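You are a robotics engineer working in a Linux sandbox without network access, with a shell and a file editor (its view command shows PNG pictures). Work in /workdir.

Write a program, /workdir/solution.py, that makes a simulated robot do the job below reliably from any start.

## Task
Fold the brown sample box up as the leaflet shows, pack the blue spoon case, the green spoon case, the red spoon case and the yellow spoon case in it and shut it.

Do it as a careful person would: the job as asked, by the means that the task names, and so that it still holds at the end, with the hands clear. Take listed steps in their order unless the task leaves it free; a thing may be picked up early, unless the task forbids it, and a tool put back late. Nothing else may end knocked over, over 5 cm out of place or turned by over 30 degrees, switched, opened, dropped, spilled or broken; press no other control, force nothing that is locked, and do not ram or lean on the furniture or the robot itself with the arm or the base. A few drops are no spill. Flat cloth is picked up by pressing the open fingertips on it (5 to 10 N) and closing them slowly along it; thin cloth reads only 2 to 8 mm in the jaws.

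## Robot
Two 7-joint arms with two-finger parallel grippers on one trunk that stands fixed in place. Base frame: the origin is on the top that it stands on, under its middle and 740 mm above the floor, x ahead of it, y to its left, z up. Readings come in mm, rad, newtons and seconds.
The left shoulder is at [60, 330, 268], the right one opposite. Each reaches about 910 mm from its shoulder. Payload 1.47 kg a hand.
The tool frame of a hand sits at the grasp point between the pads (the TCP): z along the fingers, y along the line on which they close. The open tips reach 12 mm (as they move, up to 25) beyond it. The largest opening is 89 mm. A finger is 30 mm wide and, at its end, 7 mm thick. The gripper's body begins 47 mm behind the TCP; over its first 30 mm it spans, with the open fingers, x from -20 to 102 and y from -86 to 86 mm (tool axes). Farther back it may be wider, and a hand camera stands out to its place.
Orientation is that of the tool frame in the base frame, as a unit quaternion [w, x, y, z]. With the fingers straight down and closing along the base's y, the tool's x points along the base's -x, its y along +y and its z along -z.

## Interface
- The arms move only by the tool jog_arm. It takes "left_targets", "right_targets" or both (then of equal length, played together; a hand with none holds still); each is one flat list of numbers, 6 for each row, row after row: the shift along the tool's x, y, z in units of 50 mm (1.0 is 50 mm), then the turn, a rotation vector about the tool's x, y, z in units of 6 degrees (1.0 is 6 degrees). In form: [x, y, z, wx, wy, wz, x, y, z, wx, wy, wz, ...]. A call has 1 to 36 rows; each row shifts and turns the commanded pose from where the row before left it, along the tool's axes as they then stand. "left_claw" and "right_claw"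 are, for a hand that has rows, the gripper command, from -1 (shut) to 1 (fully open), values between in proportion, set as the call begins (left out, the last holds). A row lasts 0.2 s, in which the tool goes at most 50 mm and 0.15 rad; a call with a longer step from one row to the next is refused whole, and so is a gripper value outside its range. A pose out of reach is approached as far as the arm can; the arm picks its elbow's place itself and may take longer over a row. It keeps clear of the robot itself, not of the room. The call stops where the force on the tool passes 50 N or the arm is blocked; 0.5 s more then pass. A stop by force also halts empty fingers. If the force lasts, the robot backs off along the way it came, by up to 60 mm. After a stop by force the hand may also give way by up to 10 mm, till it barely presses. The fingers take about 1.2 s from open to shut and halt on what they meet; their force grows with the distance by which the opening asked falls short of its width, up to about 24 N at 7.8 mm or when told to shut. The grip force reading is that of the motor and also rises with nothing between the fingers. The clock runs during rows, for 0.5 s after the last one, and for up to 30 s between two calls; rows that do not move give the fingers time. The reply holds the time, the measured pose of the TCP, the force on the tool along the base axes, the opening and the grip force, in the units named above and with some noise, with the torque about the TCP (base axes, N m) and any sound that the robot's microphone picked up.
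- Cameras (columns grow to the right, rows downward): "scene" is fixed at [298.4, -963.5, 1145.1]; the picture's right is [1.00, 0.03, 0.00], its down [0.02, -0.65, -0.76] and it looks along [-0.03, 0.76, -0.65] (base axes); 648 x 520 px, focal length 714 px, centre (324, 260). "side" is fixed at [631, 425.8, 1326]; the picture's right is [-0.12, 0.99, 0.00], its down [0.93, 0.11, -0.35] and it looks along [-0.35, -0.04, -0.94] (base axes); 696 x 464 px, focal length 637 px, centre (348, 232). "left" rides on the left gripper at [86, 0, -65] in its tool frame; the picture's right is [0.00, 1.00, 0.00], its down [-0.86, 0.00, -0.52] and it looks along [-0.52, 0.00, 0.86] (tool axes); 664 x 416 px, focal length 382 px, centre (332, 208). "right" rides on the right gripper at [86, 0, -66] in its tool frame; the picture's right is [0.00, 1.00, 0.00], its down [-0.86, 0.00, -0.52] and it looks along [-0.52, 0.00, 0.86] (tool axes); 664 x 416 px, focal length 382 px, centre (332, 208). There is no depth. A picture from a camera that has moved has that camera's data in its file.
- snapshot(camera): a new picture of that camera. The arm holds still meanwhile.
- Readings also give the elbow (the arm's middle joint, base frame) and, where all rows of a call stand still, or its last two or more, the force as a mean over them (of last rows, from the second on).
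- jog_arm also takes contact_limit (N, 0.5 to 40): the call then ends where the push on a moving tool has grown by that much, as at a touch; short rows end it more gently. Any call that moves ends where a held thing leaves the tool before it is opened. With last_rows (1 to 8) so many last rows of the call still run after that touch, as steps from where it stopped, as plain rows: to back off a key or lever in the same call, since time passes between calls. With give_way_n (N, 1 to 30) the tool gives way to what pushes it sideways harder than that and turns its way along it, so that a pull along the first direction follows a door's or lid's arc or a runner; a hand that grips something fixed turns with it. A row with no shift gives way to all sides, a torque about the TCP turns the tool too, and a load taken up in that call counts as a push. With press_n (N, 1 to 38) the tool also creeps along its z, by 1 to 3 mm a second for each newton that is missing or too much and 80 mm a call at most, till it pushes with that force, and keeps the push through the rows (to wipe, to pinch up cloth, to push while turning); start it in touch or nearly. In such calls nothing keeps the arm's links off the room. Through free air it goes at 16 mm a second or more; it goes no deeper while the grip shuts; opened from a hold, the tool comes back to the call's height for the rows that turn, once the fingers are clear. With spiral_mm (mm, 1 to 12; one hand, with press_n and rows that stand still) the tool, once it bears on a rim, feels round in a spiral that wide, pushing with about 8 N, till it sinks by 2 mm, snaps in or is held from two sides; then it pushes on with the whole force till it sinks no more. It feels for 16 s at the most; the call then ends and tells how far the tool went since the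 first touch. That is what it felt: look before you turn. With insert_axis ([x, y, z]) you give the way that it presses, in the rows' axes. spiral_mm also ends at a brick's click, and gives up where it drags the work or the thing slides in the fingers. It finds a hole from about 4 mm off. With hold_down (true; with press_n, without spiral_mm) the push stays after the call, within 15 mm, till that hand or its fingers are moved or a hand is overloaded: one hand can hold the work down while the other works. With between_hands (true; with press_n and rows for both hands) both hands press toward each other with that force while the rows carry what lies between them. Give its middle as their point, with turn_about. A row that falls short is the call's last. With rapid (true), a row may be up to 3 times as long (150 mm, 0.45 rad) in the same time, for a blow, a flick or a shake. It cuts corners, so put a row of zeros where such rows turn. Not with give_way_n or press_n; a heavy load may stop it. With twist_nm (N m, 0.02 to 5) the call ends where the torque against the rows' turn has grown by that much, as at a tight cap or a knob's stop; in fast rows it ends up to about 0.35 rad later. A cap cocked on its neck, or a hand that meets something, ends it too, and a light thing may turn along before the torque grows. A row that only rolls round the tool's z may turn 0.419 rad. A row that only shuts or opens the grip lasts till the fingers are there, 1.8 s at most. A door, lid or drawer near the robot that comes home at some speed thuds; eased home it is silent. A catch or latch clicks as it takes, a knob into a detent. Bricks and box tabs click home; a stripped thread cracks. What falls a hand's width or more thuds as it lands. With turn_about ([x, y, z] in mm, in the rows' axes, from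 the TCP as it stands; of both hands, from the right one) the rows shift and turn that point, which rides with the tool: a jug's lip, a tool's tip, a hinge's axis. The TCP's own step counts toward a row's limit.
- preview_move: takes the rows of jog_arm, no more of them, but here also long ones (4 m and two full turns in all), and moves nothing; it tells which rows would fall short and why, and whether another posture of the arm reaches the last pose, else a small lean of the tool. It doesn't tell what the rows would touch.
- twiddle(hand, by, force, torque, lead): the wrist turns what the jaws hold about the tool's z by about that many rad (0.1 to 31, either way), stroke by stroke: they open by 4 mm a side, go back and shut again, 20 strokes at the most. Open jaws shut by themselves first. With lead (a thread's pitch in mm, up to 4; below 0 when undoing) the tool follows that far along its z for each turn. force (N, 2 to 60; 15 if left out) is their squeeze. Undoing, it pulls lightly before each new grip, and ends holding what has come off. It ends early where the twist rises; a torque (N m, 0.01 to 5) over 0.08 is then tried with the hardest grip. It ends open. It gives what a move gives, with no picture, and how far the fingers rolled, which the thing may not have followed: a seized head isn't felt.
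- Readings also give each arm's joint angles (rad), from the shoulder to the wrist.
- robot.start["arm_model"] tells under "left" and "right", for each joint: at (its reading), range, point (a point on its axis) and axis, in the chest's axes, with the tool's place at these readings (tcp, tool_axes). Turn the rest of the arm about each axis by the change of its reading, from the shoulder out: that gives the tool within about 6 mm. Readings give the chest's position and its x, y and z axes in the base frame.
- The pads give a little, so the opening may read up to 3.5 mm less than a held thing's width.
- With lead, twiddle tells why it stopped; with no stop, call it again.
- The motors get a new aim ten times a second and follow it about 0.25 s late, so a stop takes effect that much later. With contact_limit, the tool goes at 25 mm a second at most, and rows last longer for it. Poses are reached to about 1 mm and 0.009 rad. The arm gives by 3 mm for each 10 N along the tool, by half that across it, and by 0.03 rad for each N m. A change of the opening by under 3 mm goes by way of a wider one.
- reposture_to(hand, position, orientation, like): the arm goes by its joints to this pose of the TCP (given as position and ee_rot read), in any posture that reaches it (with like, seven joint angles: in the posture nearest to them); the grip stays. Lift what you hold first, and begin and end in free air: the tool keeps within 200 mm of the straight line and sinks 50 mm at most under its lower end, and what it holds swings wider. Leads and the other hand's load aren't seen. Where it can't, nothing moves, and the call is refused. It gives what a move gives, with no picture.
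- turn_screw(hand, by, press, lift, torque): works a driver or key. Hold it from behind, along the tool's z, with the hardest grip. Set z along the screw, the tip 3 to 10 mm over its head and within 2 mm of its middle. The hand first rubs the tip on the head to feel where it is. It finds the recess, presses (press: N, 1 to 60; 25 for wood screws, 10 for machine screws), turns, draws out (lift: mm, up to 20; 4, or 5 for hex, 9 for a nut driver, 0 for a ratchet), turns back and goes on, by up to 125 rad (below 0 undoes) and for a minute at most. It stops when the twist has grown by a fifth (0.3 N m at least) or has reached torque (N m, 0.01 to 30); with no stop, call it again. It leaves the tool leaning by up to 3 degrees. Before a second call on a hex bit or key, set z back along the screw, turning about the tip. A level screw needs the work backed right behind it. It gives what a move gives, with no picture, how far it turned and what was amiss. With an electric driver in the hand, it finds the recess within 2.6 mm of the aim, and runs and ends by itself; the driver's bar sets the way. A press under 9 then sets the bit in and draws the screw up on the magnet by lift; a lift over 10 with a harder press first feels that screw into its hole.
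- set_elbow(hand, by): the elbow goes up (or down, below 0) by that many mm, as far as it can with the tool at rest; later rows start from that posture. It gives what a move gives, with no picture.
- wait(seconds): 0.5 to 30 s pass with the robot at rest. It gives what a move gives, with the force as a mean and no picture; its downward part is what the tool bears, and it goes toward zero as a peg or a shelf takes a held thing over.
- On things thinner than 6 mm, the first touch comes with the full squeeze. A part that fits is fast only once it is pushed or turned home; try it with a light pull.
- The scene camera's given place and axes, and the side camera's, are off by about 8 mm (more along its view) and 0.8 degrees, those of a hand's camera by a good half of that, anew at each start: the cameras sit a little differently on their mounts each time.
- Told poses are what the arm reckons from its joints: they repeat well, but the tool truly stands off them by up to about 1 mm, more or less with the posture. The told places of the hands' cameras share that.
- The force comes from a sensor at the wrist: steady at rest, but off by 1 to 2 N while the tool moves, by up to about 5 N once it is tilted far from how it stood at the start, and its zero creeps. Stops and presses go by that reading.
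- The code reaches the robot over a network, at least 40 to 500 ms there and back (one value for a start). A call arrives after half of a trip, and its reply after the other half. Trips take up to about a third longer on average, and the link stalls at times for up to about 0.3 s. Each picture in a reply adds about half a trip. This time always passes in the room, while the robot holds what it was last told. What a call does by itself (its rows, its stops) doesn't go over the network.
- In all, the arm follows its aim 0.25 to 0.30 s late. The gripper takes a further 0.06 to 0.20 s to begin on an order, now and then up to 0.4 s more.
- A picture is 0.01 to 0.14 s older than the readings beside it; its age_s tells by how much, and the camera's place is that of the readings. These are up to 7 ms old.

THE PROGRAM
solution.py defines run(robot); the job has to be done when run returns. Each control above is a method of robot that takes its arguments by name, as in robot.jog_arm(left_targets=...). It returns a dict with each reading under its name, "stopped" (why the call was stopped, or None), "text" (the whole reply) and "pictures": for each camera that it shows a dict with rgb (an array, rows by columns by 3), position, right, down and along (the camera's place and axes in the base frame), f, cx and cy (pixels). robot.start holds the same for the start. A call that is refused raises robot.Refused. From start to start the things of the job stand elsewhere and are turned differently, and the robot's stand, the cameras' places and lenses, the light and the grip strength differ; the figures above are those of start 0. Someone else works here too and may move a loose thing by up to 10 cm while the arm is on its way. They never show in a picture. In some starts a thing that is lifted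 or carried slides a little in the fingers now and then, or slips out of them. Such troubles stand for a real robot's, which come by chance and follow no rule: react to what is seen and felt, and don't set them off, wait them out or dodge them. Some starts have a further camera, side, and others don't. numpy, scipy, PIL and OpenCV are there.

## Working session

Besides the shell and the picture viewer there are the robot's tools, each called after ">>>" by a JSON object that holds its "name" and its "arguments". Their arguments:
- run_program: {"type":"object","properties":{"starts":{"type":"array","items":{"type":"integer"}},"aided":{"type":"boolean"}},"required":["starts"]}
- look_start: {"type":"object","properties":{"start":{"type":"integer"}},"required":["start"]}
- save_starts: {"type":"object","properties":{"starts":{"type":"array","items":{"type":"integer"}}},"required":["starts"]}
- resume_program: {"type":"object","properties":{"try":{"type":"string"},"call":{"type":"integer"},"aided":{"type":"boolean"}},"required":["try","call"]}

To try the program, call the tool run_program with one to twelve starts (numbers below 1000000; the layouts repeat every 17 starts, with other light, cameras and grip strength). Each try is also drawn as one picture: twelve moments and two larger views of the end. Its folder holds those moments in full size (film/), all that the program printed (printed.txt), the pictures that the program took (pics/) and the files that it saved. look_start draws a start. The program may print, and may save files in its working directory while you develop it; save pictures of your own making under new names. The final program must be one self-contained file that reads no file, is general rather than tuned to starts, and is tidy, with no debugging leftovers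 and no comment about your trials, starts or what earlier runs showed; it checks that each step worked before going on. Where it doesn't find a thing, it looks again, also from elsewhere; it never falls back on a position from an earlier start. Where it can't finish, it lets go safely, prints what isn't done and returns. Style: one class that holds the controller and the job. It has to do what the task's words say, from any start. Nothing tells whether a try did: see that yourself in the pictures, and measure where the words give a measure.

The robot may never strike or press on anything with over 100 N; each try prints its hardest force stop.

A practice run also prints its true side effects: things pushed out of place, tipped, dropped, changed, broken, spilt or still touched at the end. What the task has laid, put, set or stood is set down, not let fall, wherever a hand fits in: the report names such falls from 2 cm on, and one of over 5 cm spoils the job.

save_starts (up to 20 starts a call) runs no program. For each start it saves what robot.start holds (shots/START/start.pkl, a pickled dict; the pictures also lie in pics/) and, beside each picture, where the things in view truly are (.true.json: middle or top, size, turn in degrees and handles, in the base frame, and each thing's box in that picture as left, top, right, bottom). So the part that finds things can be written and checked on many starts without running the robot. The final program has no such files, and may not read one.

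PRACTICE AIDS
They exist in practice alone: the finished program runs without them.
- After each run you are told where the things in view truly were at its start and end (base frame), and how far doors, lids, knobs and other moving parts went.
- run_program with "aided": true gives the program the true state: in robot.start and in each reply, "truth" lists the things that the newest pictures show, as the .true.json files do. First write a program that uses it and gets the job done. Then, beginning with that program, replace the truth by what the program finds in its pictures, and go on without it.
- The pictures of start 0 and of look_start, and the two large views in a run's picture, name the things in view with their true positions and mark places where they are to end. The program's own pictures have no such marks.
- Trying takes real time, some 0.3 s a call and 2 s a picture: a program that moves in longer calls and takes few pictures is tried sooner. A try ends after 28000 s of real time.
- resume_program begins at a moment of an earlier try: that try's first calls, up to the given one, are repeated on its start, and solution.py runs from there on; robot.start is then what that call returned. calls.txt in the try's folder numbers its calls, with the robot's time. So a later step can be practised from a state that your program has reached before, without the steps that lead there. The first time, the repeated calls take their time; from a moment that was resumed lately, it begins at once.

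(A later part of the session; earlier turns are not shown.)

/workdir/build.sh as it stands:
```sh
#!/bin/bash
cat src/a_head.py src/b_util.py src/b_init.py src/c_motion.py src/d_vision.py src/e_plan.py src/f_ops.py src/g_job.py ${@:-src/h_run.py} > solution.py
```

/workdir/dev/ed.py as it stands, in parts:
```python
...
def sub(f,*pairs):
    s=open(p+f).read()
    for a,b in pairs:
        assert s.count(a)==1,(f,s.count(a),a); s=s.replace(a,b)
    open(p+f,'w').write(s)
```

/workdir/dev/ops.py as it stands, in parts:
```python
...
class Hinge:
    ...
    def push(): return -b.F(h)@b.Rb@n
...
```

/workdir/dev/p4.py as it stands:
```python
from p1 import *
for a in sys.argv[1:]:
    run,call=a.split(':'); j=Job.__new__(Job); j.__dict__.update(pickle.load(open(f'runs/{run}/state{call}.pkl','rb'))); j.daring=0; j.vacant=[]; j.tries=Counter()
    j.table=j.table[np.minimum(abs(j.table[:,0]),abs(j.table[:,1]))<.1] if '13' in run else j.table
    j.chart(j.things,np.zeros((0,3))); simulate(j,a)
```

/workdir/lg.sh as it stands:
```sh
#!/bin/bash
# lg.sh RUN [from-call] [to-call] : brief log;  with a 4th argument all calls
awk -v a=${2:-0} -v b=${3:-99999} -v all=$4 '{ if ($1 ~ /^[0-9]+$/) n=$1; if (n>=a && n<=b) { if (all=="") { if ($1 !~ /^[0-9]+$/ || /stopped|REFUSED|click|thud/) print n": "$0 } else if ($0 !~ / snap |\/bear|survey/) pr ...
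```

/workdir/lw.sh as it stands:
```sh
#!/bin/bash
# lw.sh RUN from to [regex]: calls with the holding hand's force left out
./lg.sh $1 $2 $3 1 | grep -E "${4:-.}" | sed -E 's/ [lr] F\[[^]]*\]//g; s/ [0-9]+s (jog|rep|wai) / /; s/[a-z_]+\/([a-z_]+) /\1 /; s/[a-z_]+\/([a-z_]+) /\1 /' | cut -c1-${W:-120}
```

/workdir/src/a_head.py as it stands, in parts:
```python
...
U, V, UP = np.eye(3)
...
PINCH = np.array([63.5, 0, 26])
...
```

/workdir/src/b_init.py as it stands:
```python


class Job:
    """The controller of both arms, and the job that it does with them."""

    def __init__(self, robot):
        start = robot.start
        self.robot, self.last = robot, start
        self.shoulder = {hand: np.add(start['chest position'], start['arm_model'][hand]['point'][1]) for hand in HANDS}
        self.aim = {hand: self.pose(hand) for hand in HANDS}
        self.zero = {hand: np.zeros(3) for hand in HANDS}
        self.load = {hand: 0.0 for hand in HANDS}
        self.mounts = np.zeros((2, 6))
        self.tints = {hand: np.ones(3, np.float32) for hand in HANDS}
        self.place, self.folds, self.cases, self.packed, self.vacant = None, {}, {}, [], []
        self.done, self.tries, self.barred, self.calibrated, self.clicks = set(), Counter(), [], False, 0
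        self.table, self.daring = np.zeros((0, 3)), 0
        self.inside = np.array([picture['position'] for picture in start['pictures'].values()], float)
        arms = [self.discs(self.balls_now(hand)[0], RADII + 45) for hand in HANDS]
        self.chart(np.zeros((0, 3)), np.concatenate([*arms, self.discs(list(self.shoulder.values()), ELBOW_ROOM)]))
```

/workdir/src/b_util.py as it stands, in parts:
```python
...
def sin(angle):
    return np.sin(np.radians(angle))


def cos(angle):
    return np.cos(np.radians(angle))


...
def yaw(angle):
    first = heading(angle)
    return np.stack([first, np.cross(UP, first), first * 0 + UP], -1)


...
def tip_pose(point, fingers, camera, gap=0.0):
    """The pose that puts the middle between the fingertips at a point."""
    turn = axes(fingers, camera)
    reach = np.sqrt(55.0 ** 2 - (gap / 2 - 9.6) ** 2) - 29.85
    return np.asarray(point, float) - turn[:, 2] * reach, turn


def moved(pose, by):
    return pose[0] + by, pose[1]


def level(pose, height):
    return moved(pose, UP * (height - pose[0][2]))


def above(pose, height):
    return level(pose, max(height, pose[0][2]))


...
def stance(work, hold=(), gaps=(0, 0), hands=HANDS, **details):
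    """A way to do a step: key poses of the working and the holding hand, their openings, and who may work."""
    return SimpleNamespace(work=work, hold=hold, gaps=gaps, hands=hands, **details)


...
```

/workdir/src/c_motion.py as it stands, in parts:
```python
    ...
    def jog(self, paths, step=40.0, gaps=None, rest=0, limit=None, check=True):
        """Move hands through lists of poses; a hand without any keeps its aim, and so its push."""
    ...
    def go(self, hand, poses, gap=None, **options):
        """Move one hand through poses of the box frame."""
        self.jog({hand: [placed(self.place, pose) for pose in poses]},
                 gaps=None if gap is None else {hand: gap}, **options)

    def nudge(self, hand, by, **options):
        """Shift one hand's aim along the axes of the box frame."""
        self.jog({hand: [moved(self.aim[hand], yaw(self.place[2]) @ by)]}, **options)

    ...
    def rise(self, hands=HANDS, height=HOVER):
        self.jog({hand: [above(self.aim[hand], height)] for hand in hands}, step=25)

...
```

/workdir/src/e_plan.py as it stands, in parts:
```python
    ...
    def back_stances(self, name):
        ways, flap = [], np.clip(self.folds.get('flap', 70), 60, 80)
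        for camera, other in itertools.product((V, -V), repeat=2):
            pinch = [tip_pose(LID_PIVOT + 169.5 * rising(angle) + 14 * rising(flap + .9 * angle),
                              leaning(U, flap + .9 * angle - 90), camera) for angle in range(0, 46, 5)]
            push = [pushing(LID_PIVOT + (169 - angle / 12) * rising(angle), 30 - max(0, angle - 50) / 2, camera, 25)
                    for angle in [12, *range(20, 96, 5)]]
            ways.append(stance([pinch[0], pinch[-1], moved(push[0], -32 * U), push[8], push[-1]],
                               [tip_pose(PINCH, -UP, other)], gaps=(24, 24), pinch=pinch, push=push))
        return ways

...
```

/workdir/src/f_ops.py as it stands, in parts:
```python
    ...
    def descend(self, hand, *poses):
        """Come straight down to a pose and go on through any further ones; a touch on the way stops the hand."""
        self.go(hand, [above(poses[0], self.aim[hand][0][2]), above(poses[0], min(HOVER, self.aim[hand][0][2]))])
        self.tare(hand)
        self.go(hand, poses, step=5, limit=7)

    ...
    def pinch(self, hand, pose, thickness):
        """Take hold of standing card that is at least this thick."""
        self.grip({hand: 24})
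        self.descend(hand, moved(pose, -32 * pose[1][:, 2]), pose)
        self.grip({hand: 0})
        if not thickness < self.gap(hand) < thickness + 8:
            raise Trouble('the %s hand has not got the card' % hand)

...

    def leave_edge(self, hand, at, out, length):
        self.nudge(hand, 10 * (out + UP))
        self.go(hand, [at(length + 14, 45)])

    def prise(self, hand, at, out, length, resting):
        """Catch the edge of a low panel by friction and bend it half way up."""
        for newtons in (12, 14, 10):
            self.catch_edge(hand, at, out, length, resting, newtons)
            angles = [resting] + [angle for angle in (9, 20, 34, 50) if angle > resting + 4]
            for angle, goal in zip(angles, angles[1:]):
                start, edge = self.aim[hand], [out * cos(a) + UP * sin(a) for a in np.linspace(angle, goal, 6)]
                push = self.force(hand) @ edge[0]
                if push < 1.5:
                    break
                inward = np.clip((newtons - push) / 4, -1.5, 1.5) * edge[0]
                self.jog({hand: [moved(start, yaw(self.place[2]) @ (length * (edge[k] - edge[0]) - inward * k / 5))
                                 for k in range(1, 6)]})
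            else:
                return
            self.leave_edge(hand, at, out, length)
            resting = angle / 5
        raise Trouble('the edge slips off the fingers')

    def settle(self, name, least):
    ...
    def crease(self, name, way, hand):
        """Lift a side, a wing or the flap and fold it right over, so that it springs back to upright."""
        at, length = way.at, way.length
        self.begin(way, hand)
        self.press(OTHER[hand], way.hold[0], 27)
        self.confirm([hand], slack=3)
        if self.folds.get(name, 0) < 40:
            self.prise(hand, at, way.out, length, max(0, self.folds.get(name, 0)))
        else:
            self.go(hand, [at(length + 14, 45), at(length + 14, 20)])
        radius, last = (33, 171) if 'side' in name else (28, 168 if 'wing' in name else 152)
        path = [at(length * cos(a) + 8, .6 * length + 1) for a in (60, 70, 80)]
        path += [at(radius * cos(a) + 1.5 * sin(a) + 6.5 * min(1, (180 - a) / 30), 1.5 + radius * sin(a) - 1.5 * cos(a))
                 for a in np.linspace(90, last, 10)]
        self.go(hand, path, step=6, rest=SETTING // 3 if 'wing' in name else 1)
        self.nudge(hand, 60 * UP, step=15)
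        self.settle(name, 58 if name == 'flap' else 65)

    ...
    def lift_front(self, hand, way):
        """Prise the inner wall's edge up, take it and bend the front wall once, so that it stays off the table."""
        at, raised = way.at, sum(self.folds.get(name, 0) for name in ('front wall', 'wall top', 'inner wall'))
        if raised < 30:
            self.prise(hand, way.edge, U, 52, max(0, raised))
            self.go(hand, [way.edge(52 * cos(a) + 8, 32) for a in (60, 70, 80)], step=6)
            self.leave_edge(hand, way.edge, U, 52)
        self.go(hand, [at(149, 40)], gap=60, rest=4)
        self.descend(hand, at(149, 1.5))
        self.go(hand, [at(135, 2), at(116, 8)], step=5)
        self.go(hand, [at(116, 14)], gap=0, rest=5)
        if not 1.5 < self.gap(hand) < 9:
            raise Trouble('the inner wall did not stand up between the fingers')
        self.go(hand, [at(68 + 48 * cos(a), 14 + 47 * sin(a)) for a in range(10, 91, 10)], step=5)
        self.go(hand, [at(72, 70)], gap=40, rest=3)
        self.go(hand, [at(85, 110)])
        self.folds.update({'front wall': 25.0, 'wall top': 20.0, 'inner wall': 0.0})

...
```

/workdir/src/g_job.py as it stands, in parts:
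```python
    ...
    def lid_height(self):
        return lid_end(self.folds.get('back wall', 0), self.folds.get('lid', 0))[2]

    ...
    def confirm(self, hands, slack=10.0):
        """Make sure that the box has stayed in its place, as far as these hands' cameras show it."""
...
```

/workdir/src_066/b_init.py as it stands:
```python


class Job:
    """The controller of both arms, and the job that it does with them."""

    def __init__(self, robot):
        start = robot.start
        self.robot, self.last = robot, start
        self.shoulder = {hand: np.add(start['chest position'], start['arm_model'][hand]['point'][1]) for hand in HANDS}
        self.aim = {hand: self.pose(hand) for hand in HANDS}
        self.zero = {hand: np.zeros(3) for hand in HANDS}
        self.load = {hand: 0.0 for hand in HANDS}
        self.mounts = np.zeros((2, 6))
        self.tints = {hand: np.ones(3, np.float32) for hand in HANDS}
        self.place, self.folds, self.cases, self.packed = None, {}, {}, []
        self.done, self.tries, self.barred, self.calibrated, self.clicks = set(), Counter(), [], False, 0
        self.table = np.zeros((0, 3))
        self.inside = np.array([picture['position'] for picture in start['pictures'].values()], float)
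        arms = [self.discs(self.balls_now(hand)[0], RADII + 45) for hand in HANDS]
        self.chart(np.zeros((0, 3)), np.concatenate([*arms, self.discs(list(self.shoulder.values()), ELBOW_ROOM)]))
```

```bash
cd /workdir; grep -E "STEP|TROUBLE" runs/070_start29/log.txt | head -30 | cut -c1-150; grep -c . runs/070_start29/log.txt; grep -h "stopped in" runs/070_start*/log.txt | grep -v "front\|held thing" | sed -E 's/  */ /g' | cut -c1-220 | head
```

```text
== STEP left wing call 67 try 0 t 94 real 150
== STEP left side call 106 try 0 t 170 real 269
!! TROUBLE left side stopped in row 13 (right hand): the force on the tool passed its limit at 50 N (the readings are from after the stop); the comman
== STEP left side call 184 try 1 t 296 real 480
!! TROUBLE left side there is no place for the box where the left side can be reached
== STEP left side call 244 try 2 t 391 real 623
== STEP right side call 289 try 0 t 480 real 764
!! TROUBLE right side there is no place for the box where the right side can be reached
== STEP right side call 310 try 1 t 529 real 850
== STEP left front ear call 341 try 0 t 585 real 942
== STEP left back ear call 359 try 0 t 613 real 991
== STEP right front ear call 393 try 0 t 683 real 1102
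!! TROUBLE right front ear the box is not where it was
== STEP right front ear call 410 try 1 t 710 real 1142
== STEP right back ear call 427 try 0 t 737 real 1187
== STEP front wall call 486 try 0 t 864 real 1397
!! TROUBLE front wall the front wall stands at only 48 degrees
== STEP front wall call 551 try 1 t 973 real 1586
!! TROUBLE front wall stopped in row 3 (right hand): the force on the tool passed its limit at 52 N (the readings are from after the stop); the comman
== STEP front wall call 576 try 2 t 1012 real 1642
!! TROUBLE front wall stopped in row 3 (right hand): the force on the tool passed its limit at 52 N (the readings are from after the stop); the comman
== STEP front wall call 602 try 3 t 1053 real 1700
!! TROUBLE front wall stopped in row 3 (right hand): the force on the tool passed its limit at 52 N (the readings are from after the stop); the comman
== STEP front wall call 628 try 4 t 1093 real 1762
!! TROUBLE front wall the right hand stayed 18 mm short of its aim
== STEP front wall call 675 try 5 t 1180 real 1890
!! TROUBLE front wall the front wall is 3 mm thick
== STEP front wall call 727 try 6 t 1267 real 2039
!! TROUBLE front wall the edge slips off the fingers
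== STEP front wall call 790 try 7 t 1375 real 2197
1091
 TEXT left joints allow a turn about the tool's z of: [1.92, -5.76] | right joints allow a turn about the tool's z of: [3.665, -3.665] | stopped in row 8 (right hand): the force on the tool changed by as much as was aske
 TEXT left joints allow a turn about the tool's z of: [1.222, -4.887] | right joints allow a turn about the tool's z of: [3.142, -2.793] | stops so far: 1, the hardest at 51 N | stopped in row 2 (left hand): the force on
 TEXT left joints allow a turn about the tool's z of: [1.222, -4.887] | right joints allow a turn about the tool's z of: [3.142, -2.793] | stops so far: 2, the hardest at 53 N | stopped in row 3 (left hand): the force on
 TEXT left joints allow a turn about the tool's z of: [1.222, -4.887] | right joints allow a turn about the tool's z of: [3.142, -2.793] | stops so far: 3, the hardest at 54 N | stopped in row 3 (left hand): the force on
 TEXT left joints allow a turn about the tool's z of: [1.396, -5.411] | right joints allow a turn about the tool's z of: [3.491, -4.014] | stops so far: 4, the hardest at 54 N | stopped in row 3 (left hand): the force on
 TEXT left joints allow a turn about the tool's z of: [1.396, -5.411] | right joints allow a turn about the tool's z of: [3.491, -4.014] | stops so far: 5, the hardest at 54 N | stopped in row 3 (left hand): the force on
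 TEXT left joints allow a turn about the tool's z of: [1.396, -5.411] | right joints allow a turn about the tool's z of: [3.491, -2.793] | stops so far: 6, the hardest at 54 N | stopped in row 3 (left hand): the force on
 TEXT left joints allow a turn about the tool's z of: [1.396, -5.411] | right joints allow a turn about the tool's z of: [3.491, -2.793] | stops so far: 7, the hardest at 54 N | stopped in row 3 (left hand): the force on
 TEXT left joints allow a turn about the tool's z of: [1.396, -5.411] | right joints allow a turn about the tool's z of: [3.491, -2.793] | stops so far: 8, the hardest at 54 N | stopped in row 3 (left hand): the force on
90 130s jog move_box/drag R [ 16.9 -52.7 21.7] F[ 0.4 -0.3 3.4] g69.9 stopped in row 2 (right hand): the force on the tool changed by as much as was asked; the commanded pose now lies on the row's line, as far along as t
```

```bash
cd /workdir; for r in 070_start20 070_start21 070_start29 070_start30 070_start26; do echo "== $r"; ./lg.sh $r 0 9999 1 | grep -E " crease (L|R)" -B1 | grep -v "^--" | sed -E 's/ [lr] F\[[^]]*\]//g; s/ [0-9]+s (jog|rep|wai) / /; s/[a-z_]+\///g' | awk 'NR%3!=0' | head -4 | cut -c1-110; done
```

```text
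== 070_start20
113 prise L [32.6 125.5 59.6] F[0.5 13.1 9.4] g0.0 
114 crease L [32.8 60.6 41.2] F[1. 8.1 20.5] g0.0 
158 prise L [-30.3 -121.7 62.2] F[2.3 -7.1 4.2] g0.0 
159 crease L [-33.7 -66.8 43.5] F[2.8 -3.8 17.2] g0.0 
== 070_start21
115 prise L [30.6 124.9 60.1] F[-2.3 11.6 8.7] g0.0 
116 crease L [32.5 59.9 40.5] F[0.3 5. 18.6] g0.0 
== 070_start29
100 prise L [-185.4 -117. 53.4] F[1.9 -12.5 8.7] g0.0 
101 crease L [-186. -62.5 33.2] F[1.3 -1. 2.1] g0.0 
176 prise R [-0.5 -123.1 61.6] F[-2.7 -9.1 6.2] g0.0 
177 crease R [0.8 -88.6 64.2] F[-0.2 -1.6 2.] g0.0 stopped in row 13 (right hand): the force on the tool passe
== 070_start30
127 prise L [30.8 125.2 60.] F[-2.3 11. 7.6] g0.0 
128 crease L [33.7 61.1 39.9] F[0.1 7.4 15.8] g0.0 
365 prise L [-183. -111.8 56.7] F[3. -7.9 4.5] g0.0 
366 crease L [-185.3 -62.6 34.2] F[-0.2 -2.3 2.6] g0.0 
== 070_start26
114 prise L [-263.5 -32.9 55.] F[-8. -3.1 4.] g0.0 
115 crease L [-218.4 -31.3 42.8] F[-0.9 -0.3 4.] g0.0 
178 prise L [-33.5 -126.4 57.5] F[3.1 -10.4 8.] g0.0 
179 crease L [-34.2 -64.8 41.] F[5.3 -9.9 19.] g0.0 
```

```bash
cd /workdir; W=125 ./lw.sh 070_start29 527 576 | grep -v "descend\|grip\|rise\|travel\|overlook" | cut -c1-125; for s in 20 21 23 26 31 32; do ./lg.sh 070_start$s | grep -A0 -B1 "TROUBLE front" | head -2 | cut -c1-140; done
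```

```text
527 steer R [53.3 -29.6 42.4] F[-7. 1. 13.9] g34.0 
528 roll_front R [59.6 -31.7 33.3] F[4. -0.6 1.2] g9.5 stopped in row 3 (right hand): the held thing left the tool
529 roll_front L [-29.9 48.4 26.2] F[-4.7 -1.9 24.8] g0.0 R [59.6 -31.7 33.2] F[6.2 -5.9 9.8] g9.5 
531 let_go R [58.7 -30.1 39.8] F[-3.3 -0.9 -0.4] g24.8 
 FIT 0.68 [303.7 201.6 -77.5] LW=92 LS=90 LFE=90 LBE=90 RS=90 RFE=90 RBE=90 FW=90 WT=90 IW=90
 TRU ERR [5.2 -1.5 0.5] tilt 0 RBE=86 RS=80 LW=90 RFE=84 LBE=80 FW=52 WT=30 IW=68 LS=79 LFE=83
537 press R [60.2 -29.6 82.7] F[0.5 -0.5 6.7] g0.0 
544 let_go L [-36.8 44. 27.6] F[-0. 0.3 0.2] g0.0 R [57.8 -29.3 73.8] F[-0.5 -0.6 8.7] g0.0 
 FIT 0.85 [302.9 203.3 -78.] LW=92 LS=84 LFE=80 LBE=90 RS=78 RFE=80 RBE=90 FW=48 WT=53 IW=44
 TRU ERR [3.4 -1.9 0.] tilt 0 RBE=86 RS=80 LW=90 RFE=84 LBE=80 FW=48 WT=30 IW=68 LS=79 LFE=83
!! TROUBLE front wall the front wall stands at only 48 degrees
 FIT 0.82 [303.7 203.9 -78.2] LW=93 LS=83 LFE=80 LBE=90 RS=79 RFE=80 RBE=90 FW=48 WT=50 IW=47
 TRU ERR [3. -1. -0.2] tilt 0 RBE=86 RS=80 LW=90 RFE=84 LBE=80 FW=48 WT=30 IW=68 LS=79 LFE=83
== STEP front wall call 551 try 1 t 973 real 1586
 FIT 0.72 [302.8 203.2 -78.] LW=94 LS=83 LFE=80 LBE=90 RS=81 RFE=80 RBE=90 FW=52 WT=45 IW=48
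 TRU ERR [3.4 -2. 0.] tilt 0 RBE=86 RS=80 LW=90 RFE=84 LBE=80 FW=48 WT=30 IW=68 LS=79 LFE=83
558 press L [-30. 49.2 27.5] F[0.5 0.1 1.] g0.0 
 FIT 0.55 [304.9 203.3 -77.8] LW=94 LS=83 LFE=80 LBE=90 RS=80 RFE=80 RBE=90 FW=52 WT=46 IW=49
 TRU ERR [3.6 -0.9 0.2] tilt 0 RBE=86 RS=80 LW=90 RFE=84 LBE=80 FW=48 WT=30 IW=68 LS=79 LFE=83
562 roll_front R [166.5 -29.6 81.6] F[0.4 0.5 0.2] g40.0 
563 roll_front R [58.7 -30. 83.7] F[1.1 0.3 0.3] g40.0 
564 steer R [55.8 -29.4 75.8] F[1.5 0.3 3.2] g40.5 
565 steer R [51.1 -29.7 71.3] F[5.8 -2.9 17.2] g41.5 
566 steer R [49.7 -29.2 70.5] F[10. -6.3 33.5] g43.5 
567 steer R [52.1 -29.3 71.5] F[1.2 -0.5 6.2] g38.8 stopped in row 3 (right hand): the force on the tool passed its limit at 
!! TROUBLE front wall stopped in row 3 (right hand): the force on the tool passed its limit at 52 N (the readings are from af
 TEXT left joints allow a turn about the tool's z of: [2.793, -3.316] | right joints allow a turn about the tool's z of: [5.9
 ARM left [346.3 243.1 27.] x [1. 0.2 0.] q [0.4 -0.1 -0.1 2.9 0.8 0.3 -0.3] el [82.1 327. 565.1] model el [81. 324.1 565.]
 ARM right [287.2 146.2 71.5] x [-1. -0.2 0.] q [1. 0.4 0.1 2. -0.1 0.8 -2.2] el [141.1 -184. 515.] model el [130.6 -179.5 51
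569 let_go R [51.6 -29.3 80.1] F[0.1 0.4 -0.2] g54.8 
571 let_go L [-32.8 48.9 34.9] F[0.3 0. 0.] g0.0 
 FIT 0.84 [306.5 205.7 -78.3] LW=85 LS=82 LFE=80 LBE=90 RS=83 RFE=80 RBE=90 FW=44 WT=41 IW=57
 TRU ERR [1.4 0.2 -0.3] tilt 0 RBE=86 RS=80 LW=90 RFE=84 LBE=80 FW=44 WT=30 IW=68 LS=79 LFE=83
== STEP front wall call 576 try 2 t 1012 real 1642
348: TRU ERR [1.4 -0.3 -0.1] tilt 0 WT=27 FW=44 IW=69 RFE=82 RS=80 LFE=84 LS=77 RBE=91 LBE=82
348: !! TROUBLE front wall the front wall stands at only 40 degrees
325: TRU ERR [4.2 0.4 0.6] tilt 0 FW=51 LFE=82 WT=27 IW=70 LS=82 RFE=82 LBE=79 RS=82 RBE=92
325: !! TROUBLE front wall the front wall stands at only 51 degrees
328: TRU ERR [-0.7 0.8 0.2] tilt 0 RS=81 RFE=80 FW=42 RBE=90 WT=27 IW=69 LS=79 LFE=82 LBE=84
328: !! TROUBLE front wall the front wall stands at only 33 degrees
391: TRU ERR [0.4 -0.3 -0.1] tilt 0 LBE=91 FL=72 LS=79 RBE=84 RS=78 FW=43 LFE=81 RFE=79 WT=26 IW=69
391: !! TROUBLE front wall the front wall stands at only 37 degrees
286: TRU ERR [0.3 0.3 0.] tilt 0 LBE=92 LS=71 LFE=80 RFE=79 RS=77 RBE=85
351: !! TROUBLE front wall the front wall is 30 mm thick
370: 370 688s jog roll_front/let_go l F[0.5 -0.9 3.9] R [65. -29.4 37.] F[-1. 0. 1.8] g24.8 stopped in row 2 (left hand): the force on the t
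370: !! TROUBLE front wall stopped in row 2 (left hand): the force on the tool passed its limit at 50 N (the readings are from after the sto
```

```bash
cd /workdir; ./lg.sh 070_start32 362 371 1 | sed -E 's/ [0-9]+s (jog|rep|wai) / /; s/[a-z_]+\///g' | cut -c1-170; W=110 ./lw.sh 070_start31 296 322
```

```text
362 steer l F[-2.2 -2.1 24.4] R [48.8 -30.2 59.3] F[-3. 1.6 7.5] g42.4 
363 steer l F[-2. -2.1 24.3] R [49.5 -30.3 56.9] F[-3.4 -1.3 17.1] g36.4 
364 steer l F[-1.9 -2. 24.5] R [52. -30.5 52.1] F[-5.7 -1.7 17.7] g31.2 
365 steer l F[0.4 -1.2 4.5] R [57.7 -31.4 34.9] F[-1.5 -0. 0.6] g44.9 stopped in row 3 (right hand): the held thing left the tool
366 steer L [-30.3 53.2 25.7] F[1.3 -2.3 23.7] g0.0 R [63.7 -29.6 29.8] F[-3. -1.2 -0.2] g29.2 
367 roll_front l F[1.5 -2.2 23.7] R [64.5 -28.9 28.2] F[5.5 -0.9 2.3] g12.3 
368 roll_front l F[0.5 -2.4 25.2] R [65.5 -29.3 29.1] F[2.1 0.5 -8.2] g9.6 
369 grip l F[0.4 -2. 23.7] R [64.8 -29.2 28.6] F[-1.9 0.8 0.9] g24.8 
370 let_go l F[0.5 -0.9 3.9] R [65. -29.4 37.] F[-1. 0. 1.8] g24.8 stopped in row 2 (left hand): the force on the tool passed its limit at 50 N (the readin
!! TROUBLE front wall stopped in row 2 (left hand): the force on the tool passed its limit at 50 N (the readings are from after the stop)
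 TEXT left joints allow a turn about the tool's z of: [2.793, -3.316] | right joints allow a turn about the tool's z of: [5.76, -1.745] | stops so far: 1, the hardest at 
 ARM left [327.4 213.1 26.6] x [1. 0.1 0.] q [0.5 -0.1 -0.1 2.9 0.8 0.3 -0.3] el [77. 327.1 565.] model el [74.9 324. 565.]
 ARM right [249.5 113.7 37.] x [-1. -0. -0.] q [1.1 0.4 0.1 2.2 -0.1 0.6 -2.] el [128. -194. 523.7] model el [119. -191. 524.4]
371 grip R [65.7 -28.5 36.2] F[-0.9 0.5 1.] g40.8 
296 prise R [161.6 -17.1 50.9] F[13.5 -1.8 3.6] g0.0 
297 prise R [150.8 -16.7 62.4] F[8.1 -3.3 4.1] g0.0 
298 lift_front R [132.6 -15.5 66.5] F[11.4 -11.8 29.] g0.0 
299 leave_edge R [140.8 -15.4 67.1] F[2.6 -1.1 2.9] g0.0 
300 leave_edge R [180.3 -15.2 70.] F[0.2 -0.1 0.3] g0.0 
301 lift_front R [149.2 -30.3 64.7] F[0.1 0.2 0.2] g59.6 
302 descend 
303 descend R [148.6 -29.4 26.8] F[-0.2 0.4 0.1] g60.0 
304 lift_front R [116.4 -29.4 33.5] F[2. 0.6 1.1] g60.4 
305 lift_front R [116. -30. 39.2] F[0.4 -0.1 1.8] g3.2 
306 lift_front R [68.8 -28.8 86.6] F[4.3 2.6 0.5] g3.2 
307 lift_front R [71.7 -30.6 94.6] F[0.8 -0.5 -0.3] g40.0 
308 lift_front R [84.7 -29.6 135.6] F[-0.2 0.1 0.1] g40.0 
309 roll_front R [167.1 -30. 82.7] F[0.1 0.3 -0.1] g40.0 
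310 roll_front R [57.4 -29.4 88.] F[-0.4 -0.6 6.1] g40.4 
313 steer R [51.9 -29. 82.1] F[-3.2 -2.2 11.3] g41.6 
314 steer R [54.3 -29.5 68.2] F[0.3 -0.3 8.8] g42.4 
315 steer R [51.9 -29.8 57.7] F[0.9 0.2 7.8] g43.6 
316 steer R [52.4 -30.5 50.4] F[4. 1.2 10.1] g39.2 
317 steer R [54.6 -30.2 45.2] F[5.8 -2.8 14.5] g37.6 
318 steer R [55. -29.9 37.6] F[6.4 -2.3 16.5] g38.8 
319 roll_front R [57.3 -29.7 35.8] F[-1.7 -5.9 13.7] g38.4 
320 roll_front R [59.7 -29.5 36.2] F[-3.8 -2.7 6.] g37.6 
321 roll_front R [62.4 -29.1 38.2] F[-3.9 -2.2 5.] g35.6 
322 roll_front R [65. -29.2 41.4] F[-2.6 -0.3 1.8] g32.5 
```

```bash
cd /workdir; cat dev/ed.py; cat > /tmp/e1.py <<'E'
exec(open('dev/ed.py').read())
sub('src/f_ops.py',
("""                self.jog({hand: [moved(start, yaw(self.place[2]) @ (length * (edge[k] - edge[0]) - inward * k / 5))
                                 for k in range(1, 6)]})
            else:
                return
            self.leave_edge(hand, at, out, length)
            resting = angle / 5
""","""                self.jog({hand: [moved(start, yaw(self.place[2]) @ (length * (edge[k] - edge[0]) - inward * k / 5))
                                 for k in range(1, 6)]})
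            self.nudge(hand, 10 * (out + UP))
            self.go(hand, [at(length + 14, 45)])
            if push >= 1.5:
                return
            resting = angle / 5
"""),
("""    def leave_edge(self, hand, at, out, length):
        self.nudge(hand, 10 * (out + UP))
        self.go(hand, [at(length + 14, 45)])

""",""),
('''"""Catch the edge of a low panel by friction and bend it half way up."""''','''"""Catch the edge of a low panel by friction and bend it so far that it stays off the table."""'''),
("""        if self.folds.get(name, 0) < 40:
            self.prise(hand, at, way.out, length, max(0, self.folds.get(name, 0)))
        else:
            self.go(hand, [at(length + 14, 45), at(length + 14, 20)])
        radius, last = (33, 171) if 'side' in name else (28, 168 if 'wing' in name else 152)
        path = [at(length * cos(a) + 8, .6 * length + 1) for a in (60, 70, 80)]
""","""        if self.folds.get(name, 0) < 25:
            self.prise(hand, at, way.out, length, max(0, self.folds.get(name, 0)))
        self.go(hand, [at(length + 14, 45), at(length + 14, 3)], step=15)
        radius, last = (33, 171) if 'side' in name else (28, 168 if 'wing' in name else 152)
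        path = [at(length * cos(a) + 8, max(3, length * sin(a) - 14)) for a in range(20, 81, 10)]
"""),
("""            self.go(hand, [way.edge(52 * cos(a) + 8, 32) for a in (60, 70, 80)], step=6)
            self.leave_edge(hand, way.edge, U, 52)
""",""),
("""        self.go(hand, [at(135, 2), at(116, 8)], step=5)
        self.go(hand, [at(116, 14)], gap=0, rest=5)
""","""        # The outer finger rises with the edge, which would stick on it if it went level.
        self.go(hand, [at(85 + 52 * cos(a), max(2, 52 * sin(a) - 18)) for a in (20, 30, 40, 50)], step=4)
        self.go(hand, [at(114, 22)], gap=0, rest=5)
"""),
("""        self.go(hand, [at(68 + 48 * cos(a), 14 + 47 * sin(a)) for a in range(10, 91, 10)], step=5)
        self.go(hand, [at(72, 70)], gap=40, rest=3)
""","""        self.go(hand, [at(67 + 47 * cos(a), 21 + 47 * sin(a)) for a in range(10, 91, 10)], step=5)
        self.go(hand, [at(72, 74)], gap=40, rest=3)
"""),
("""        self.confirm([hand], slack=3)
        if self.lid_height() < 25:
""","""        self.confirm([hand], slack=3)
        self.go(hand, [above(way.ears[0], self.aim[hand][0][2])])
        self.descend(hand, way.ears[0])
        self.go(hand, way.ears[1:], step=10)  # ears that stick out would block the wall
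        self.rise([hand])
        if self.lid_height() < 25:
"""),
("""        self.go(hand, [above(way.ears[0], self.aim[hand][0][2])])
""",""),
)
sub('src/e_plan.py',
("""            ways.append(stance([pinch[0], pinch[-1], moved(push[0], -32 * U), push[8], push[-1]],
                               [tip_pose(PINCH, -UP, other)], gaps=(24, 24), pinch=pinch, push=push))
""","""            ears = [tip_pose((u, v, 22), -UP, camera) for v in (40, -40) for u in (-102, -70, -102)]
            ways.append(stance([pinch[0], pinch[-1], moved(push[0], -32 * U), push[8], push[-1], ears[1], ears[4]],
                               [tip_pose(PINCH, -UP, other)], gaps=(24, 24), ears=ears, pinch=pinch, push=push))
"""))
E
python /tmp/e1.py; grep -n "leave_edge" src/*; ./build.sh; cat dev/p1.py | head -40; cat mk.py
```

```text
p='/workdir/src/'
def sub(f,*pairs):
    s=open(p+f).read()
    for a,b in pairs:
        assert s.count(a)==1,(f,s.count(a),a); s=s.replace(a,b)
    open(p+f,'w').write(s)
src/f_ops.py:99:    def leave_edge(self, hand, at, out, length):
src/f_ops.py:118:            self.leave_edge(hand, at, out, length)
src/f_ops.py:206:            self.leave_edge(hand, way.edge, U, 52)
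from v3 import *
def job(n):
    j=Job.__new__(Job); j.__dict__.update(pickle.load(open(f'sv/job{n}.pkl','rb'))); j.done=set(); j.packed=[]; j.goal=None; j.barred=[]; j.daring=0; j.vacant=[]
    j.cases={c:np.r_[j.T[c+' spoon case']['centre'][:2],j.T[c+' spoon case']['yaw']] for c in HUES}
    return j
def finish(j,name,way):
    j.done.add(name)
    if 'side' in name: j.folds[name]=82; j.folds[name[:-4]+'front ear']=j.folds[name[:-4]+'back ear']=-33
    elif name=='front wall': j.folds.update(ROLLED)
    elif name in HUES: j.packed.append(way.slot); j.vacant.append(j.cases[name])
    elif name=='back wall': j.folds.update({'back wall':40,'lid':2})
    else: j.folds[name]=72 if name=='flap' else 83
def simulate(j,n,im=None):
    log=[]; t0=time.time(); k=.42
    def px(p): return np.int32(np.c_[(900-p[:,1])*k,(770-p[:,0])*k])
    for it in range(60):
      try:
        steps=j.steps()
        if not steps: break
        if not j.done: steps=j.opening(steps)
        name,st,act=steps[0]
        if name in HUES and not j.grasps(name):
            ok=[s for s,g,t in itertools.product(j.vacant,j.grasps(name,CASE_LENGTH),(90,-90)) if j.can_grasp(g.hand,placed(s+UP*t,g.held),CASE_LENGTH)]
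            if not ok: raise Trouble('unreachable '+name)
            j.cases[name]=ok[0]; log.append('DRAW')
        M,O=j.leeway(name,st(name),j.place[None],99); m=M.max(0); o=[O[M[:,0].argmax()]] if O else []
        if m[0]>0: finish(j,name,o[0][0]); j.daring=0; log.append('%s%s%.0f'%(''.join(w[0] for w in name.split()).upper(),o[0][1][0],m[0]))
        else:
            p=j.plan_move(steps); leg=p.leg if j.done else p.leg[:8]; j.place=leg[-1]; log.append('>%s%d(%.0f,%.0f,%.0f)'%(p.hand[0],len(leg),*leg[-1][:2],wrap(leg[-1][2])))
            if im is not None:
                cv2.polylines(im,[px(leg)],False,(0,0,0),2)
                for c in panels(j.folds).values(): cv2.polylines(im,[px(spread(j.place,c[:len(c)//2]))],True,[(255,0,0),(0,150,0),(0,0,255),(0,0,0)][len(j.done)//4])
      except Trouble as e:
        log.append('!!'+name); j.tries[name]+=1; j.daring=min(10,j.daring+5*isinstance(e,NoPlace))
        if j.tries[name]>4: break
    print(n,' '.join(log),'%.0fs'%(time.time()-t0),flush=True)
if __name__=='__main__':
  ims=[]
  for n in map(int,sys.argv[1:]):
    j=job(n); im=mapim(j).copy(); simulate(j,n,im); cv2.putText(im,str(n),(5,25),0,1,(0,0,0),2); ims.append(im)
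"""mk.py [stop=NAME] [from=RUN:CALL] [patch=CODE]: build solution.py with the dev wrapper"""
import sys,subprocess,base64,zlib
a=dict(x.split('=',1) for x in sys.argv[1:])
res,call='',0
if a.get('patch','').endswith('.py'): a['patch']=open(a['patch']).read()
if a.get('once','').endswith('.py'): a['once']=open(a['once']).read()
if 'from' in a:
    run,call=a['from'].split(':'); res=base64.b64encode(zlib.compress(open(f'runs/{run}/state{call}.pkl','rb').read())).decode()
open('/tmp/opt.py','w').write(f"\n\nSTOP={a.get('stop')!r}\nCALL={call}\nPATCH={a.get('patch','')!r}\nONCE={a.get('once','')!r}\nRESUME={res!r}\n")
subprocess.run(['./build.sh','/tmp/opt.py','dev/w.py'])Traceback (most recent call last):
  File "/tmp/e1.py", line 2, in <module>
    sub('src/f_ops.py',
    ~~~^^^^^^^^^^^^^^^^
    ("""                self.jog({hand: [moved(start, yaw(self.place[2]) @ (length * (edge[k] - edge[0]) - inward * k / 5))
    ^^^^^^^^^^^^^^^^^^^^^^^^^^^^^^^^^^^^^^^^^^^^^^^^^^^^^^^^^^^^^^^^^^^^^^^^^^^^^^^^^^^^^^^^^^^^^^^^^^^^^^^^^^^^^^^^^^^^^^^
    ...<55 lines>...
    """,""),
    ^^^^^^^^
    )
    ^
  File "<string>", line 3, in sub
FileNotFoundError: [Errno 2] No such file or directory: '/workdir/src/src/f_ops.py'
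```

```bash
cd /workdir; sed -i "s#sub('src/#sub('#" /tmp/e1.py; python /tmp/e1.py; grep -n "leave_edge" src/*; ./build.sh; cd dev; (timeout 500 python p1.py 12 > /tmp/p12.txt 2>&1 &  timeout 500 python p1.py 2 8 > /tmp/p2.txt 2>&1; wait); cat /tmp/p12.txt /tmp/p2.txt
```

```text
Traceback (most recent call last):
  File "/workdir/dev/p1.py", line 40, in <module>
    j=job(n); im=mapim(j).copy(); simulate(j,n,im); cv2.putText(im,str(n),(5,25),0,1,(0,0,0),2); ims.append(im)
  File "/workdir/dev/p1.py", line 3, in job
    j=Job.__new__(Job); j.__dict__.update(pickle.load(open(f'sv/job{n}.pkl','rb'))); j.done=set(); j.packed=[]; j.goal=None; j.barred=[]; j.daring=0; j.vacant=[]
                                                      ~~~~^^^^^^^^^^^^^^^^^^^^^^^
FileNotFoundError: [Errno 2] No such file or directory: 'sv/job12.pkl'
2 LWl11 >r20(301,-271,55) LSr33 RSl14 LFEr22 LBEr20 RFEl40 >r22(276,154,85) RBEl12 FWl14 >r13(276,-121,135) RWr17 Fr27 Br37 Gr36 Rr35 Yr34 BWr16 >r4(301,-196,145) Lr34 16s
8 >r2(39,-137,-176) Fl18 >l23(389,288,174) LSl19 RSr29 LFEl22 LBEl40 RFEr24 >l8(314,263,-116) RBEl15 FWr14 >l21(314,363,84) >l5(314,338,114) LWl32 RWr17 Br31 >l19(189,-12,114) Gr40 Rr40 Yr38 BWr30 >l12(264,-287,124) Lr15 22s
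```

```bash
cd /workdir/dev; (timeout 500 python p4.py 070_start29:67 070_start32:320 > /tmp/p12.txt 2>&1 &  timeout 500 python p4.py 070_start26:328 070_start20:265 070_start21:244 > /tmp/p2.txt 2>&1; wait); cat /tmp/p12.txt /tmp/p2.txt; cd ..; python mk.py; cp -r src src_071
```

```text
Traceback (most recent call last):
  File "/workdir/dev/p4.py", line 3, in <module>
    run,call=a.split(':'); j=Job.__new__(Job); j.__dict__.update(pickle.load(open(f'runs/{run}/state{call}.pkl','rb'))); j.daring=0; j.vacant=[]; j.tries=Counter()
                                                                             ~~~~^^^^^^^^^^^^^^^^^^^^^^^^^^^^^^^^^^^^
FileNotFoundError: [Errno 2] No such file or directory: 'runs/070_start29/state67.pkl'
Traceback (most recent call last):
  File "/workdir/dev/p4.py", line 3, in <module>
    run,call=a.split(':'); j=Job.__new__(Job); j.__dict__.update(pickle.load(open(f'runs/{run}/state{call}.pkl','rb'))); j.daring=0; j.vacant=[]; j.tries=Counter()
                                                                             ~~~~^^^^^^^^^^^^^^^^^^^^^^^^^^^^^^^^^^^^
FileNotFoundError: [Errno 2] No such file or directory: 'runs/070_start26/state328.pkl'
```

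```bash
cd /workdir; ./build.sh; cat dev/p4.py; (timeout 500 python dev/p4.py 070_start29:67 070_start32:320 > /tmp/p12.txt 2>&1 &  timeout 500 python dev/p4.py 070_start26:328 070_start20:265 070_start21:244 > /tmp/p2.txt 2>&1; wait); cat /tmp/p12.txt /tmp/p2.txt; python mk.py
```

```text
from p1 import *
for a in sys.argv[1:]:
    run,call=a.split(':'); j=Job.__new__(Job); j.__dict__.update(pickle.load(open(f'runs/{run}/state{call}.pkl','rb'))); j.daring=0; j.vacant=[]; j.tries=Counter()
    j.table=j.table[np.minimum(abs(j.table[:,0]),abs(j.table[:,1]))<.1] if '13' in run else j.table
    j.chart(j.things,np.zeros((0,3))); simulate(j,a)
070_start29:67 LWl12 >r19(36,118,80) LSr11 >r16(236,193,-40) RSl21 LFEr32 >r3(236,168,-20) LBEr14 RFEr15 !!right back ear >r10(236,393,20) >l5(311,418,60) >l23(286,243,-80) RBEl22 FWr11 >l23(286,318,100) RWl18 Fr38 Bl26 Gr22 Rl15 >l20(311,118,-90) Yl40 BWl15 Ll26 48s
070_start32:320 FWr17 >l21(303,280,93) RWl27 Fr34 Br40 Gr21 Rl20 Yr3 >l3(328,305,93) BWr16 Lr20 7s
070_start26:328 FWr6 >l14(452,230,-26) LWr20 RWl12 Br40 Gr40 Rr1 >l16(277,5,-96) Yr40 BWl9 Ll15 8s
070_start20:265 >r17(293,-187,-92) FWr15 LWl22 >r3(293,-187,-72) RWr23 Fl40 Br40 Gl40 Rl40 DRAW Yl40 >l3(318,-187,-92) BWl12 Ll12 9s
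070_start21:244 >r12(249,-100,94) FWl25 >r17(274,-200,-66) LWr10 RWr10 Fl16 Bl16 Gl16 DRAW Rl16 Yl16 >r7(199,-50,-116) BWl22 >r14(249,-375,-106) Ll31 12s
```

>>> {"name": "run_program", "arguments": {"starts": [18,20,21,22,24,27,28,29,32,33], "aided": true}}

```text
start 18: the program ran to its end; ended at 1092 s after 598 calls; force stops 0; side effects: red spoon case was let fall 2 cm into its place; picture: runs/071_start18/film.png
truly, at the start (base frame, mm): brown sample box middle [200.0, 258.0, 2.0], turned 99.0 degrees; blue spoon case middle [324.0, 514.0, 14.0], turned 88.0 degrees; brown sample box inside top [198.0, 258.0, 3.0], turned 99.0 degrees; green spoon case middle [334.0, 611.0, 14.0], turned 83.0 degrees; red spoon case middle [251.0, 521.0, 14.0], turned 81.0 degrees; yellow spoon case middle [260.0, 618.0, 14.0], turned 87.0 degrees; blue t-shirt middle [19.0, 751.0, 22.0], its own corners (two of the hem, then the upper outer ends) [[-140.0, 860.0, 40.0], [130.0, 851.0, 34.0], [176.0, 728.0, 20.0], [-119.0, 705.0, 36.0]], the middle of its top edge [54.0, 626.0, 44.0], 23% lying open; laundry basket middle [15.0, 750.0, 25.0], turned 90.0 degrees; brown sample box left front ear middle [310.0, 160.0, 2.0], turned to -0.0 degrees (shut 90.0, open 0.0); steel tray middle [292.0, 566.0, 6.0], turned 85.0 degrees; brown sample box left side middle [219.0, 145.0, 2.0], turned to 0.0 degrees (shut 90.0, open 0.0); brown sample box inner wall middle [342.0, 282.0, 2.0], turned to 0.0 degrees (shut 90.0, open 0.0); brown sample box wall top middle [316.0, 277.0, 2.0], turned to -0.0 degrees (shut 90.0, open 0.0); brown sample box front wall middle [289.0, 273.0, 2.0], turned to -0.0 degrees (shut 90.0, open 0.0); brown sample box left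 back ear middle [130.0, 130.0, 2.0], turned to 0.0 degrees (shut 90.0, open 0.0)
truly, at the end (base frame, mm): brown sample box middle [323.0, 140.0, 2.0], turned 174.0 degrees; blue spoon case middle [362.0, 103.0, 13.0], turned -6.0 degrees; brown sample box inside top [323.0, 139.0, 3.0], turned 174.0 degrees; green spoon case middle [287.0, 169.0, 13.0], turned -7.0 degrees; red spoon case middle [283.0, 114.0, 13.0], turned -6.0 degrees; yellow spoon case middle [362.0, 160.0, 13.0], turned -6.0 degrees; brown sample box wall top middle [330.0, 203.0, 49.0], turned to 85.9 degrees (shut 90.0, open 0.0); brown sample box lid middle [323.0, 133.0, 47.0], turned to 94.3 degrees (shut 90.0, open 0.0); brown sample box back wall middle [316.0, 73.0, 25.0], turned to 87.4 degrees (shut 90.0, open 0.0); brown sample box front wall middle [330.0, 207.0, 25.0], turned to 89.4 degrees (shut 90.0, open 0.0); brown sample box inner wall middle [330.0, 200.0, 26.0], turned to 93.2 degrees (shut 90.0, open 0.0); brown sample box left back ear middle [382.0, 70.0, 25.0], turned to 89.5 degrees (shut 90.0, open 0.0); brown sample box lid flap middle [329.0, 195.0, 26.0], turned to 85.4 degrees (shut 90.0, open 0.0); brown sample box left front ear middle [392.0, 197.0, 25.0], turned to 89.6 degrees (shut 90.0, open 0.0); brown sample box right front ear middle [269.0, 210.0, 24.0], turned to 89.6 degrees (shut 90.0, open 0.0); brown sample box left lid wing middle [409.0, 126.0, 29.0], turned to 89.6 degrees (shut 90.0, open 0.0)
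truly, parts that move: brown sample box left front ear turns from 90 (shut) to 0 (open) degrees: -0 at the start, -45.4 to 158.1 on the way, 89.6 at the end; brown sample box left side turns from 90 (shut) to 0 (open) degrees: 0 at the start, 0 to 152.3 on the way, 89.5 at the end; brown sample box inner wall turns from 90 (shut) to 0 (open) degrees: 0 at the start, -6.2 to 109.1 on the way, 93.2 at the end; brown sample box wall top turns from 90 (shut) to 0 (open) degrees: -0 at the start, -0 to 98.9 on the way, 85.9 at the end; brown sample box front wall turns from 90 (shut) to 0 (open) degrees: -0 at the start, -0.1 to 91.2 on the way, 89.4 at the end; brown sample box left back ear turns from 90 (shut) to 0 (open) degrees: 0 at the start, -45.4 to 154.7 on the way, 89.5 at the end; brown sample box left lid wing turns from 90 (shut) to 0 (open) degrees: 0 at the start, 0 to 161.6 on the way, 89.6 at the end; brown sample box back wall turns from 90 (shut) to 0 (open) degrees: -0 at the start, -0.2 to 90.6 on the way, 87.4 at the end
The box is folded, packed and shut.

start 20: the program ran to its end; ended at 1249 s after 663 calls; force stops 0; side effects: none; picture: runs/071_start20/film.png
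truly, at the start (base frame, mm): brown sample box middle [166.0, -41.0, 2.0], turned 117.0 degrees; blue spoon case middle [252.0, 225.0, 14.0], turned 89.0 degrees; brown sample box inside top [164.0, -42.0, 3.0], turned 117.0 degrees; green spoon case middle [259.0, 323.0, 14.0], turned 84.0 degrees; red spoon case middle [178.0, 231.0, 14.0], turned 82.0 degrees; yellow spoon case middle [185.0, 329.0, 14.0], turned 88.0 degrees; brown sample box inner wall middle [293.0, 25.0, 2.0], turned to 0.0 degrees (shut 90.0, open 0.0); brown sample box wall top middle [270.0, 13.0, 2.0], turned to -0.0 degrees (shut 90.0, open 0.0); brown sample box front wall middle [246.0, 1.0, 2.0], turned to -0.0 degrees (shut 90.0, open 0.0); brown sample box left front ear middle [301.0, -101.0, 2.0], turned to -0.0 degrees (shut 90.0, open 0.0); brown sample box right front ear middle [195.0, 104.0, 2.0], turned to -0.0 degrees (shut 90.0, open 0.0); steel tray middle [219.0, 277.0, 6.0], turned 86.0 degrees; brown sample box left side middle [219.0, -143.0, 2.0], turned to 0.0 degrees (shut 90.0, open 0.0); brown sample box right side middle [113.0, 61.0, 2.0], turned to 0.0 degrees (shut 90.0, open 0.0)
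truly, at the end (base frame, mm): brown sample box middle [309.0, -92.0, 2.0], turned 179.0 degrees; blue spoon case middle [269.0, -64.0, 13.0], turned 179.0 degrees; green spoon case middle [267.0, -119.0, 13.0], turned 179.0 degrees; red spoon case middle [348.0, -125.0, 13.0], turned -2.0 degrees; yellow spoon case middle [352.0, -69.0, 13.0], turned -1.0 degrees; brown sample box lid middle [309.0, -99.0, 48.0], turned to 93.2 degrees (shut 90.0, open 0.0); brown sample box back wall middle [308.0, -159.0, 25.0], turned to 87.3 degrees (shut 90.0, open 0.0); brown sample box left back ear middle [373.0, -156.0, 25.0], turned to 89.4 degrees (shut 90.0, open 0.0); brown sample box right back ear middle [244.0, -154.0, 24.0], turned to 89.5 degrees (shut 90.0, open 0.0); brown sample box left lid wing middle [396.0, -98.0, 30.0], turned to 90.7 degrees (shut 90.0, open 0.0); brown sample box right lid wing middle [223.0, -94.0, 30.0], turned to 91.9 degrees (shut 90.0, open 0.0); brown sample box wall top middle [311.0, -28.0, 49.0], turned to 88.3 degrees (shut 90.0, open 0.0); brown sample box left side middle [401.0, -93.0, 25.0], turned to 89.3 degrees (shut 90.0, open 0.0); brown sample box right side middle [218.0, -90.0, 25.0], turned to 91.4 degrees (shut 90.0, open 0.0); brown sample box lid flap middle [310.0, -36.0, 28.0], turned to 86.4 degrees (shut 90.0, open 0.0); brown sample box inner wall middle [311.0, -32.0, 26.0], turned to 90.8 degrees (shut 90.0, open 0.0)
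truly, parts that move: brown sample box inner wall turns from 90 (shut) to 0 (open) degrees: 0 at the start, -7.2 to 108.9 on the way, 90.8 at the end; brown sample box wall top turns from 90 (shut) to 0 (open) degrees: -0 at the start, -0 to 98.8 on the way, 88.3 at the end; brown sample box front wall turns from 90 (shut) to 0 (open) degrees: -0 at the start, -0 to 90.6 on the way, 89.4 at the end; brown sample box left front ear turns from 90 (shut) to 0 (open) degrees: -0 at the start, -40.2 to 155.6 on the way, 89.6 at the end; brown sample box right front ear turns from 90 (shut) to 0 (open) degrees: -0 at the start, -54.2 to 158.8 on the way, 89.6 at the end; brown sample box left side turns from 90 (shut) to 0 (open) degrees: 0 at the start, 0 to 150.8 on the way, 89.3 at the end; brown sample box right side turns from 90 (shut) to 0 (open) degrees: 0 at the start, 0 to 154.9 on the way, 91.4 at the end; brown sample box back wall turns from 90 (shut) to 0 (open) degrees: -0 at the start, -0.4 to 90.6 on the way, 87.3 at the end
Trying the blue again: stopped in row 16 (right hand): the force on the tool changed by as much as was asked; the commanded pose now lies on the row's line, as far along as the tool got.
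Trying the blue again: stopped in row 6 (left hand): the force on the tool changed by as much as was asked; the commanded pose now lies on the row's line, as far along as the tool got.
The box is folded, packed and shut.

start 21: the program ran to its end; ended at 1478 s after 722 calls; force stops 0; side effects: none; picture: runs/071_start21/film.png
truly, at the start (base frame, mm): brown sample box middle [153.0, 76.0, 2.0], turned 109.0 degrees; blue spoon case middle [251.0, 322.0, 14.0], turned 89.0 degrees; brown sample box inside top [152.0, 76.0, 3.0], turned 109.0 degrees; green spoon case middle [257.0, 419.0, 14.0], turned 84.0 degrees; red spoon case middle [177.0, 326.0, 14.0], turned 82.0 degrees; yellow spoon case middle [183.0, 424.0, 14.0], turned 88.0 degrees; brown sample box left front ear middle [278.0, -2.0, 2.0], turned to -0.0 degrees (shut 90.0, open 0.0); blue t-shirt middle [-31.0, 651.0, 22.0], its own corners (two of the hem, then the upper outer ends) [[-190.0, 760.0, 40.0], [79.0, 751.0, 34.0], [126.0, 628.0, 20.0], [-169.0, 605.0, 36.0]], the middle of its top edge [4.0, 526.0, 44.0], 23% lying open; brown sample box inner wall middle [289.0, 124.0, 2.0], turned to 0.0 degrees (shut 90.0, open 0.0); brown sample box wall top middle [264.0, 115.0, 2.0], turned to -0.0 degrees (shut 90.0, open 0.0); laundry basket middle [-35.0, 650.0, 25.0], turned 90.0 degrees; brown sample box front wall middle [239.0, 106.0, 2.0], turned to -0.0 degrees (shut 90.0, open 0.0); brown sample box left side middle [191.0, -32.0, 2.0], turned to 0.0 degrees (shut 90.0, open 0.0); brown sample box right front ear middle [203.0, 215.0, 2.0], turned to -0.0 degrees (shut 90.0, open 0.0); brown sample box left back ear middle [106.0, -62.0, 2.0], turned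 to 0.0 degrees (shut 90.0, open 0.0); brown sample box right side middle [116.0, 185.0, 2.0], turned to 0.0 degrees (shut 90.0, open 0.0)
truly, at the end (base frame, mm): brown sample box middle [278.0, 47.0, 2.0], turned -175.0 degrees; blue spoon case middle [318.0, 78.0, 13.0], turned 5.0 degrees; brown sample box inside top [278.0, 46.0, 3.0], turned -175.0 degrees; green spoon case middle [234.0, 73.0, 13.0], turned -175.0 degrees; red spoon case middle [322.0, 24.0, 13.0], turned 5.0 degrees; yellow spoon case middle [237.0, 15.0, 13.0], turned 5.0 degrees; brown sample box wall top middle [273.0, 111.0, 49.0], turned to 80.3 degrees (shut 90.0, open 0.0); brown sample box front wall middle [272.0, 114.0, 25.0], turned to 89.5 degrees (shut 90.0, open 0.0); brown sample box lid flap middle [273.0, 102.0, 29.0], turned to 86.8 degrees (shut 90.0, open 0.0); brown sample box inner wall middle [273.0, 107.0, 27.0], turned to 98.7 degrees (shut 90.0, open 0.0); brown sample box right front ear middle [210.0, 105.0, 25.0], turned to 89.6 degrees (shut 90.0, open 0.0); brown sample box left front ear middle [335.0, 116.0, 25.0], turned to 89.6 degrees (shut 90.0, open 0.0); brown sample box lid middle [278.0, 40.0, 48.0], turned to 92.8 degrees (shut 90.0, open 0.0); brown sample box right lid wing middle [193.0, 36.0, 31.0], turned to 93.6 degrees (shut 90.0, open 0.0); brown sample box left lid wing middle [364.0, 50.0, 31.0], turned to 92.6 degrees (shut 90.0, open 0.0); brown sample box right side middle [186.0, 40.0, 25.0], turned to 89.2 degrees (shut 90.0, open 0.0)
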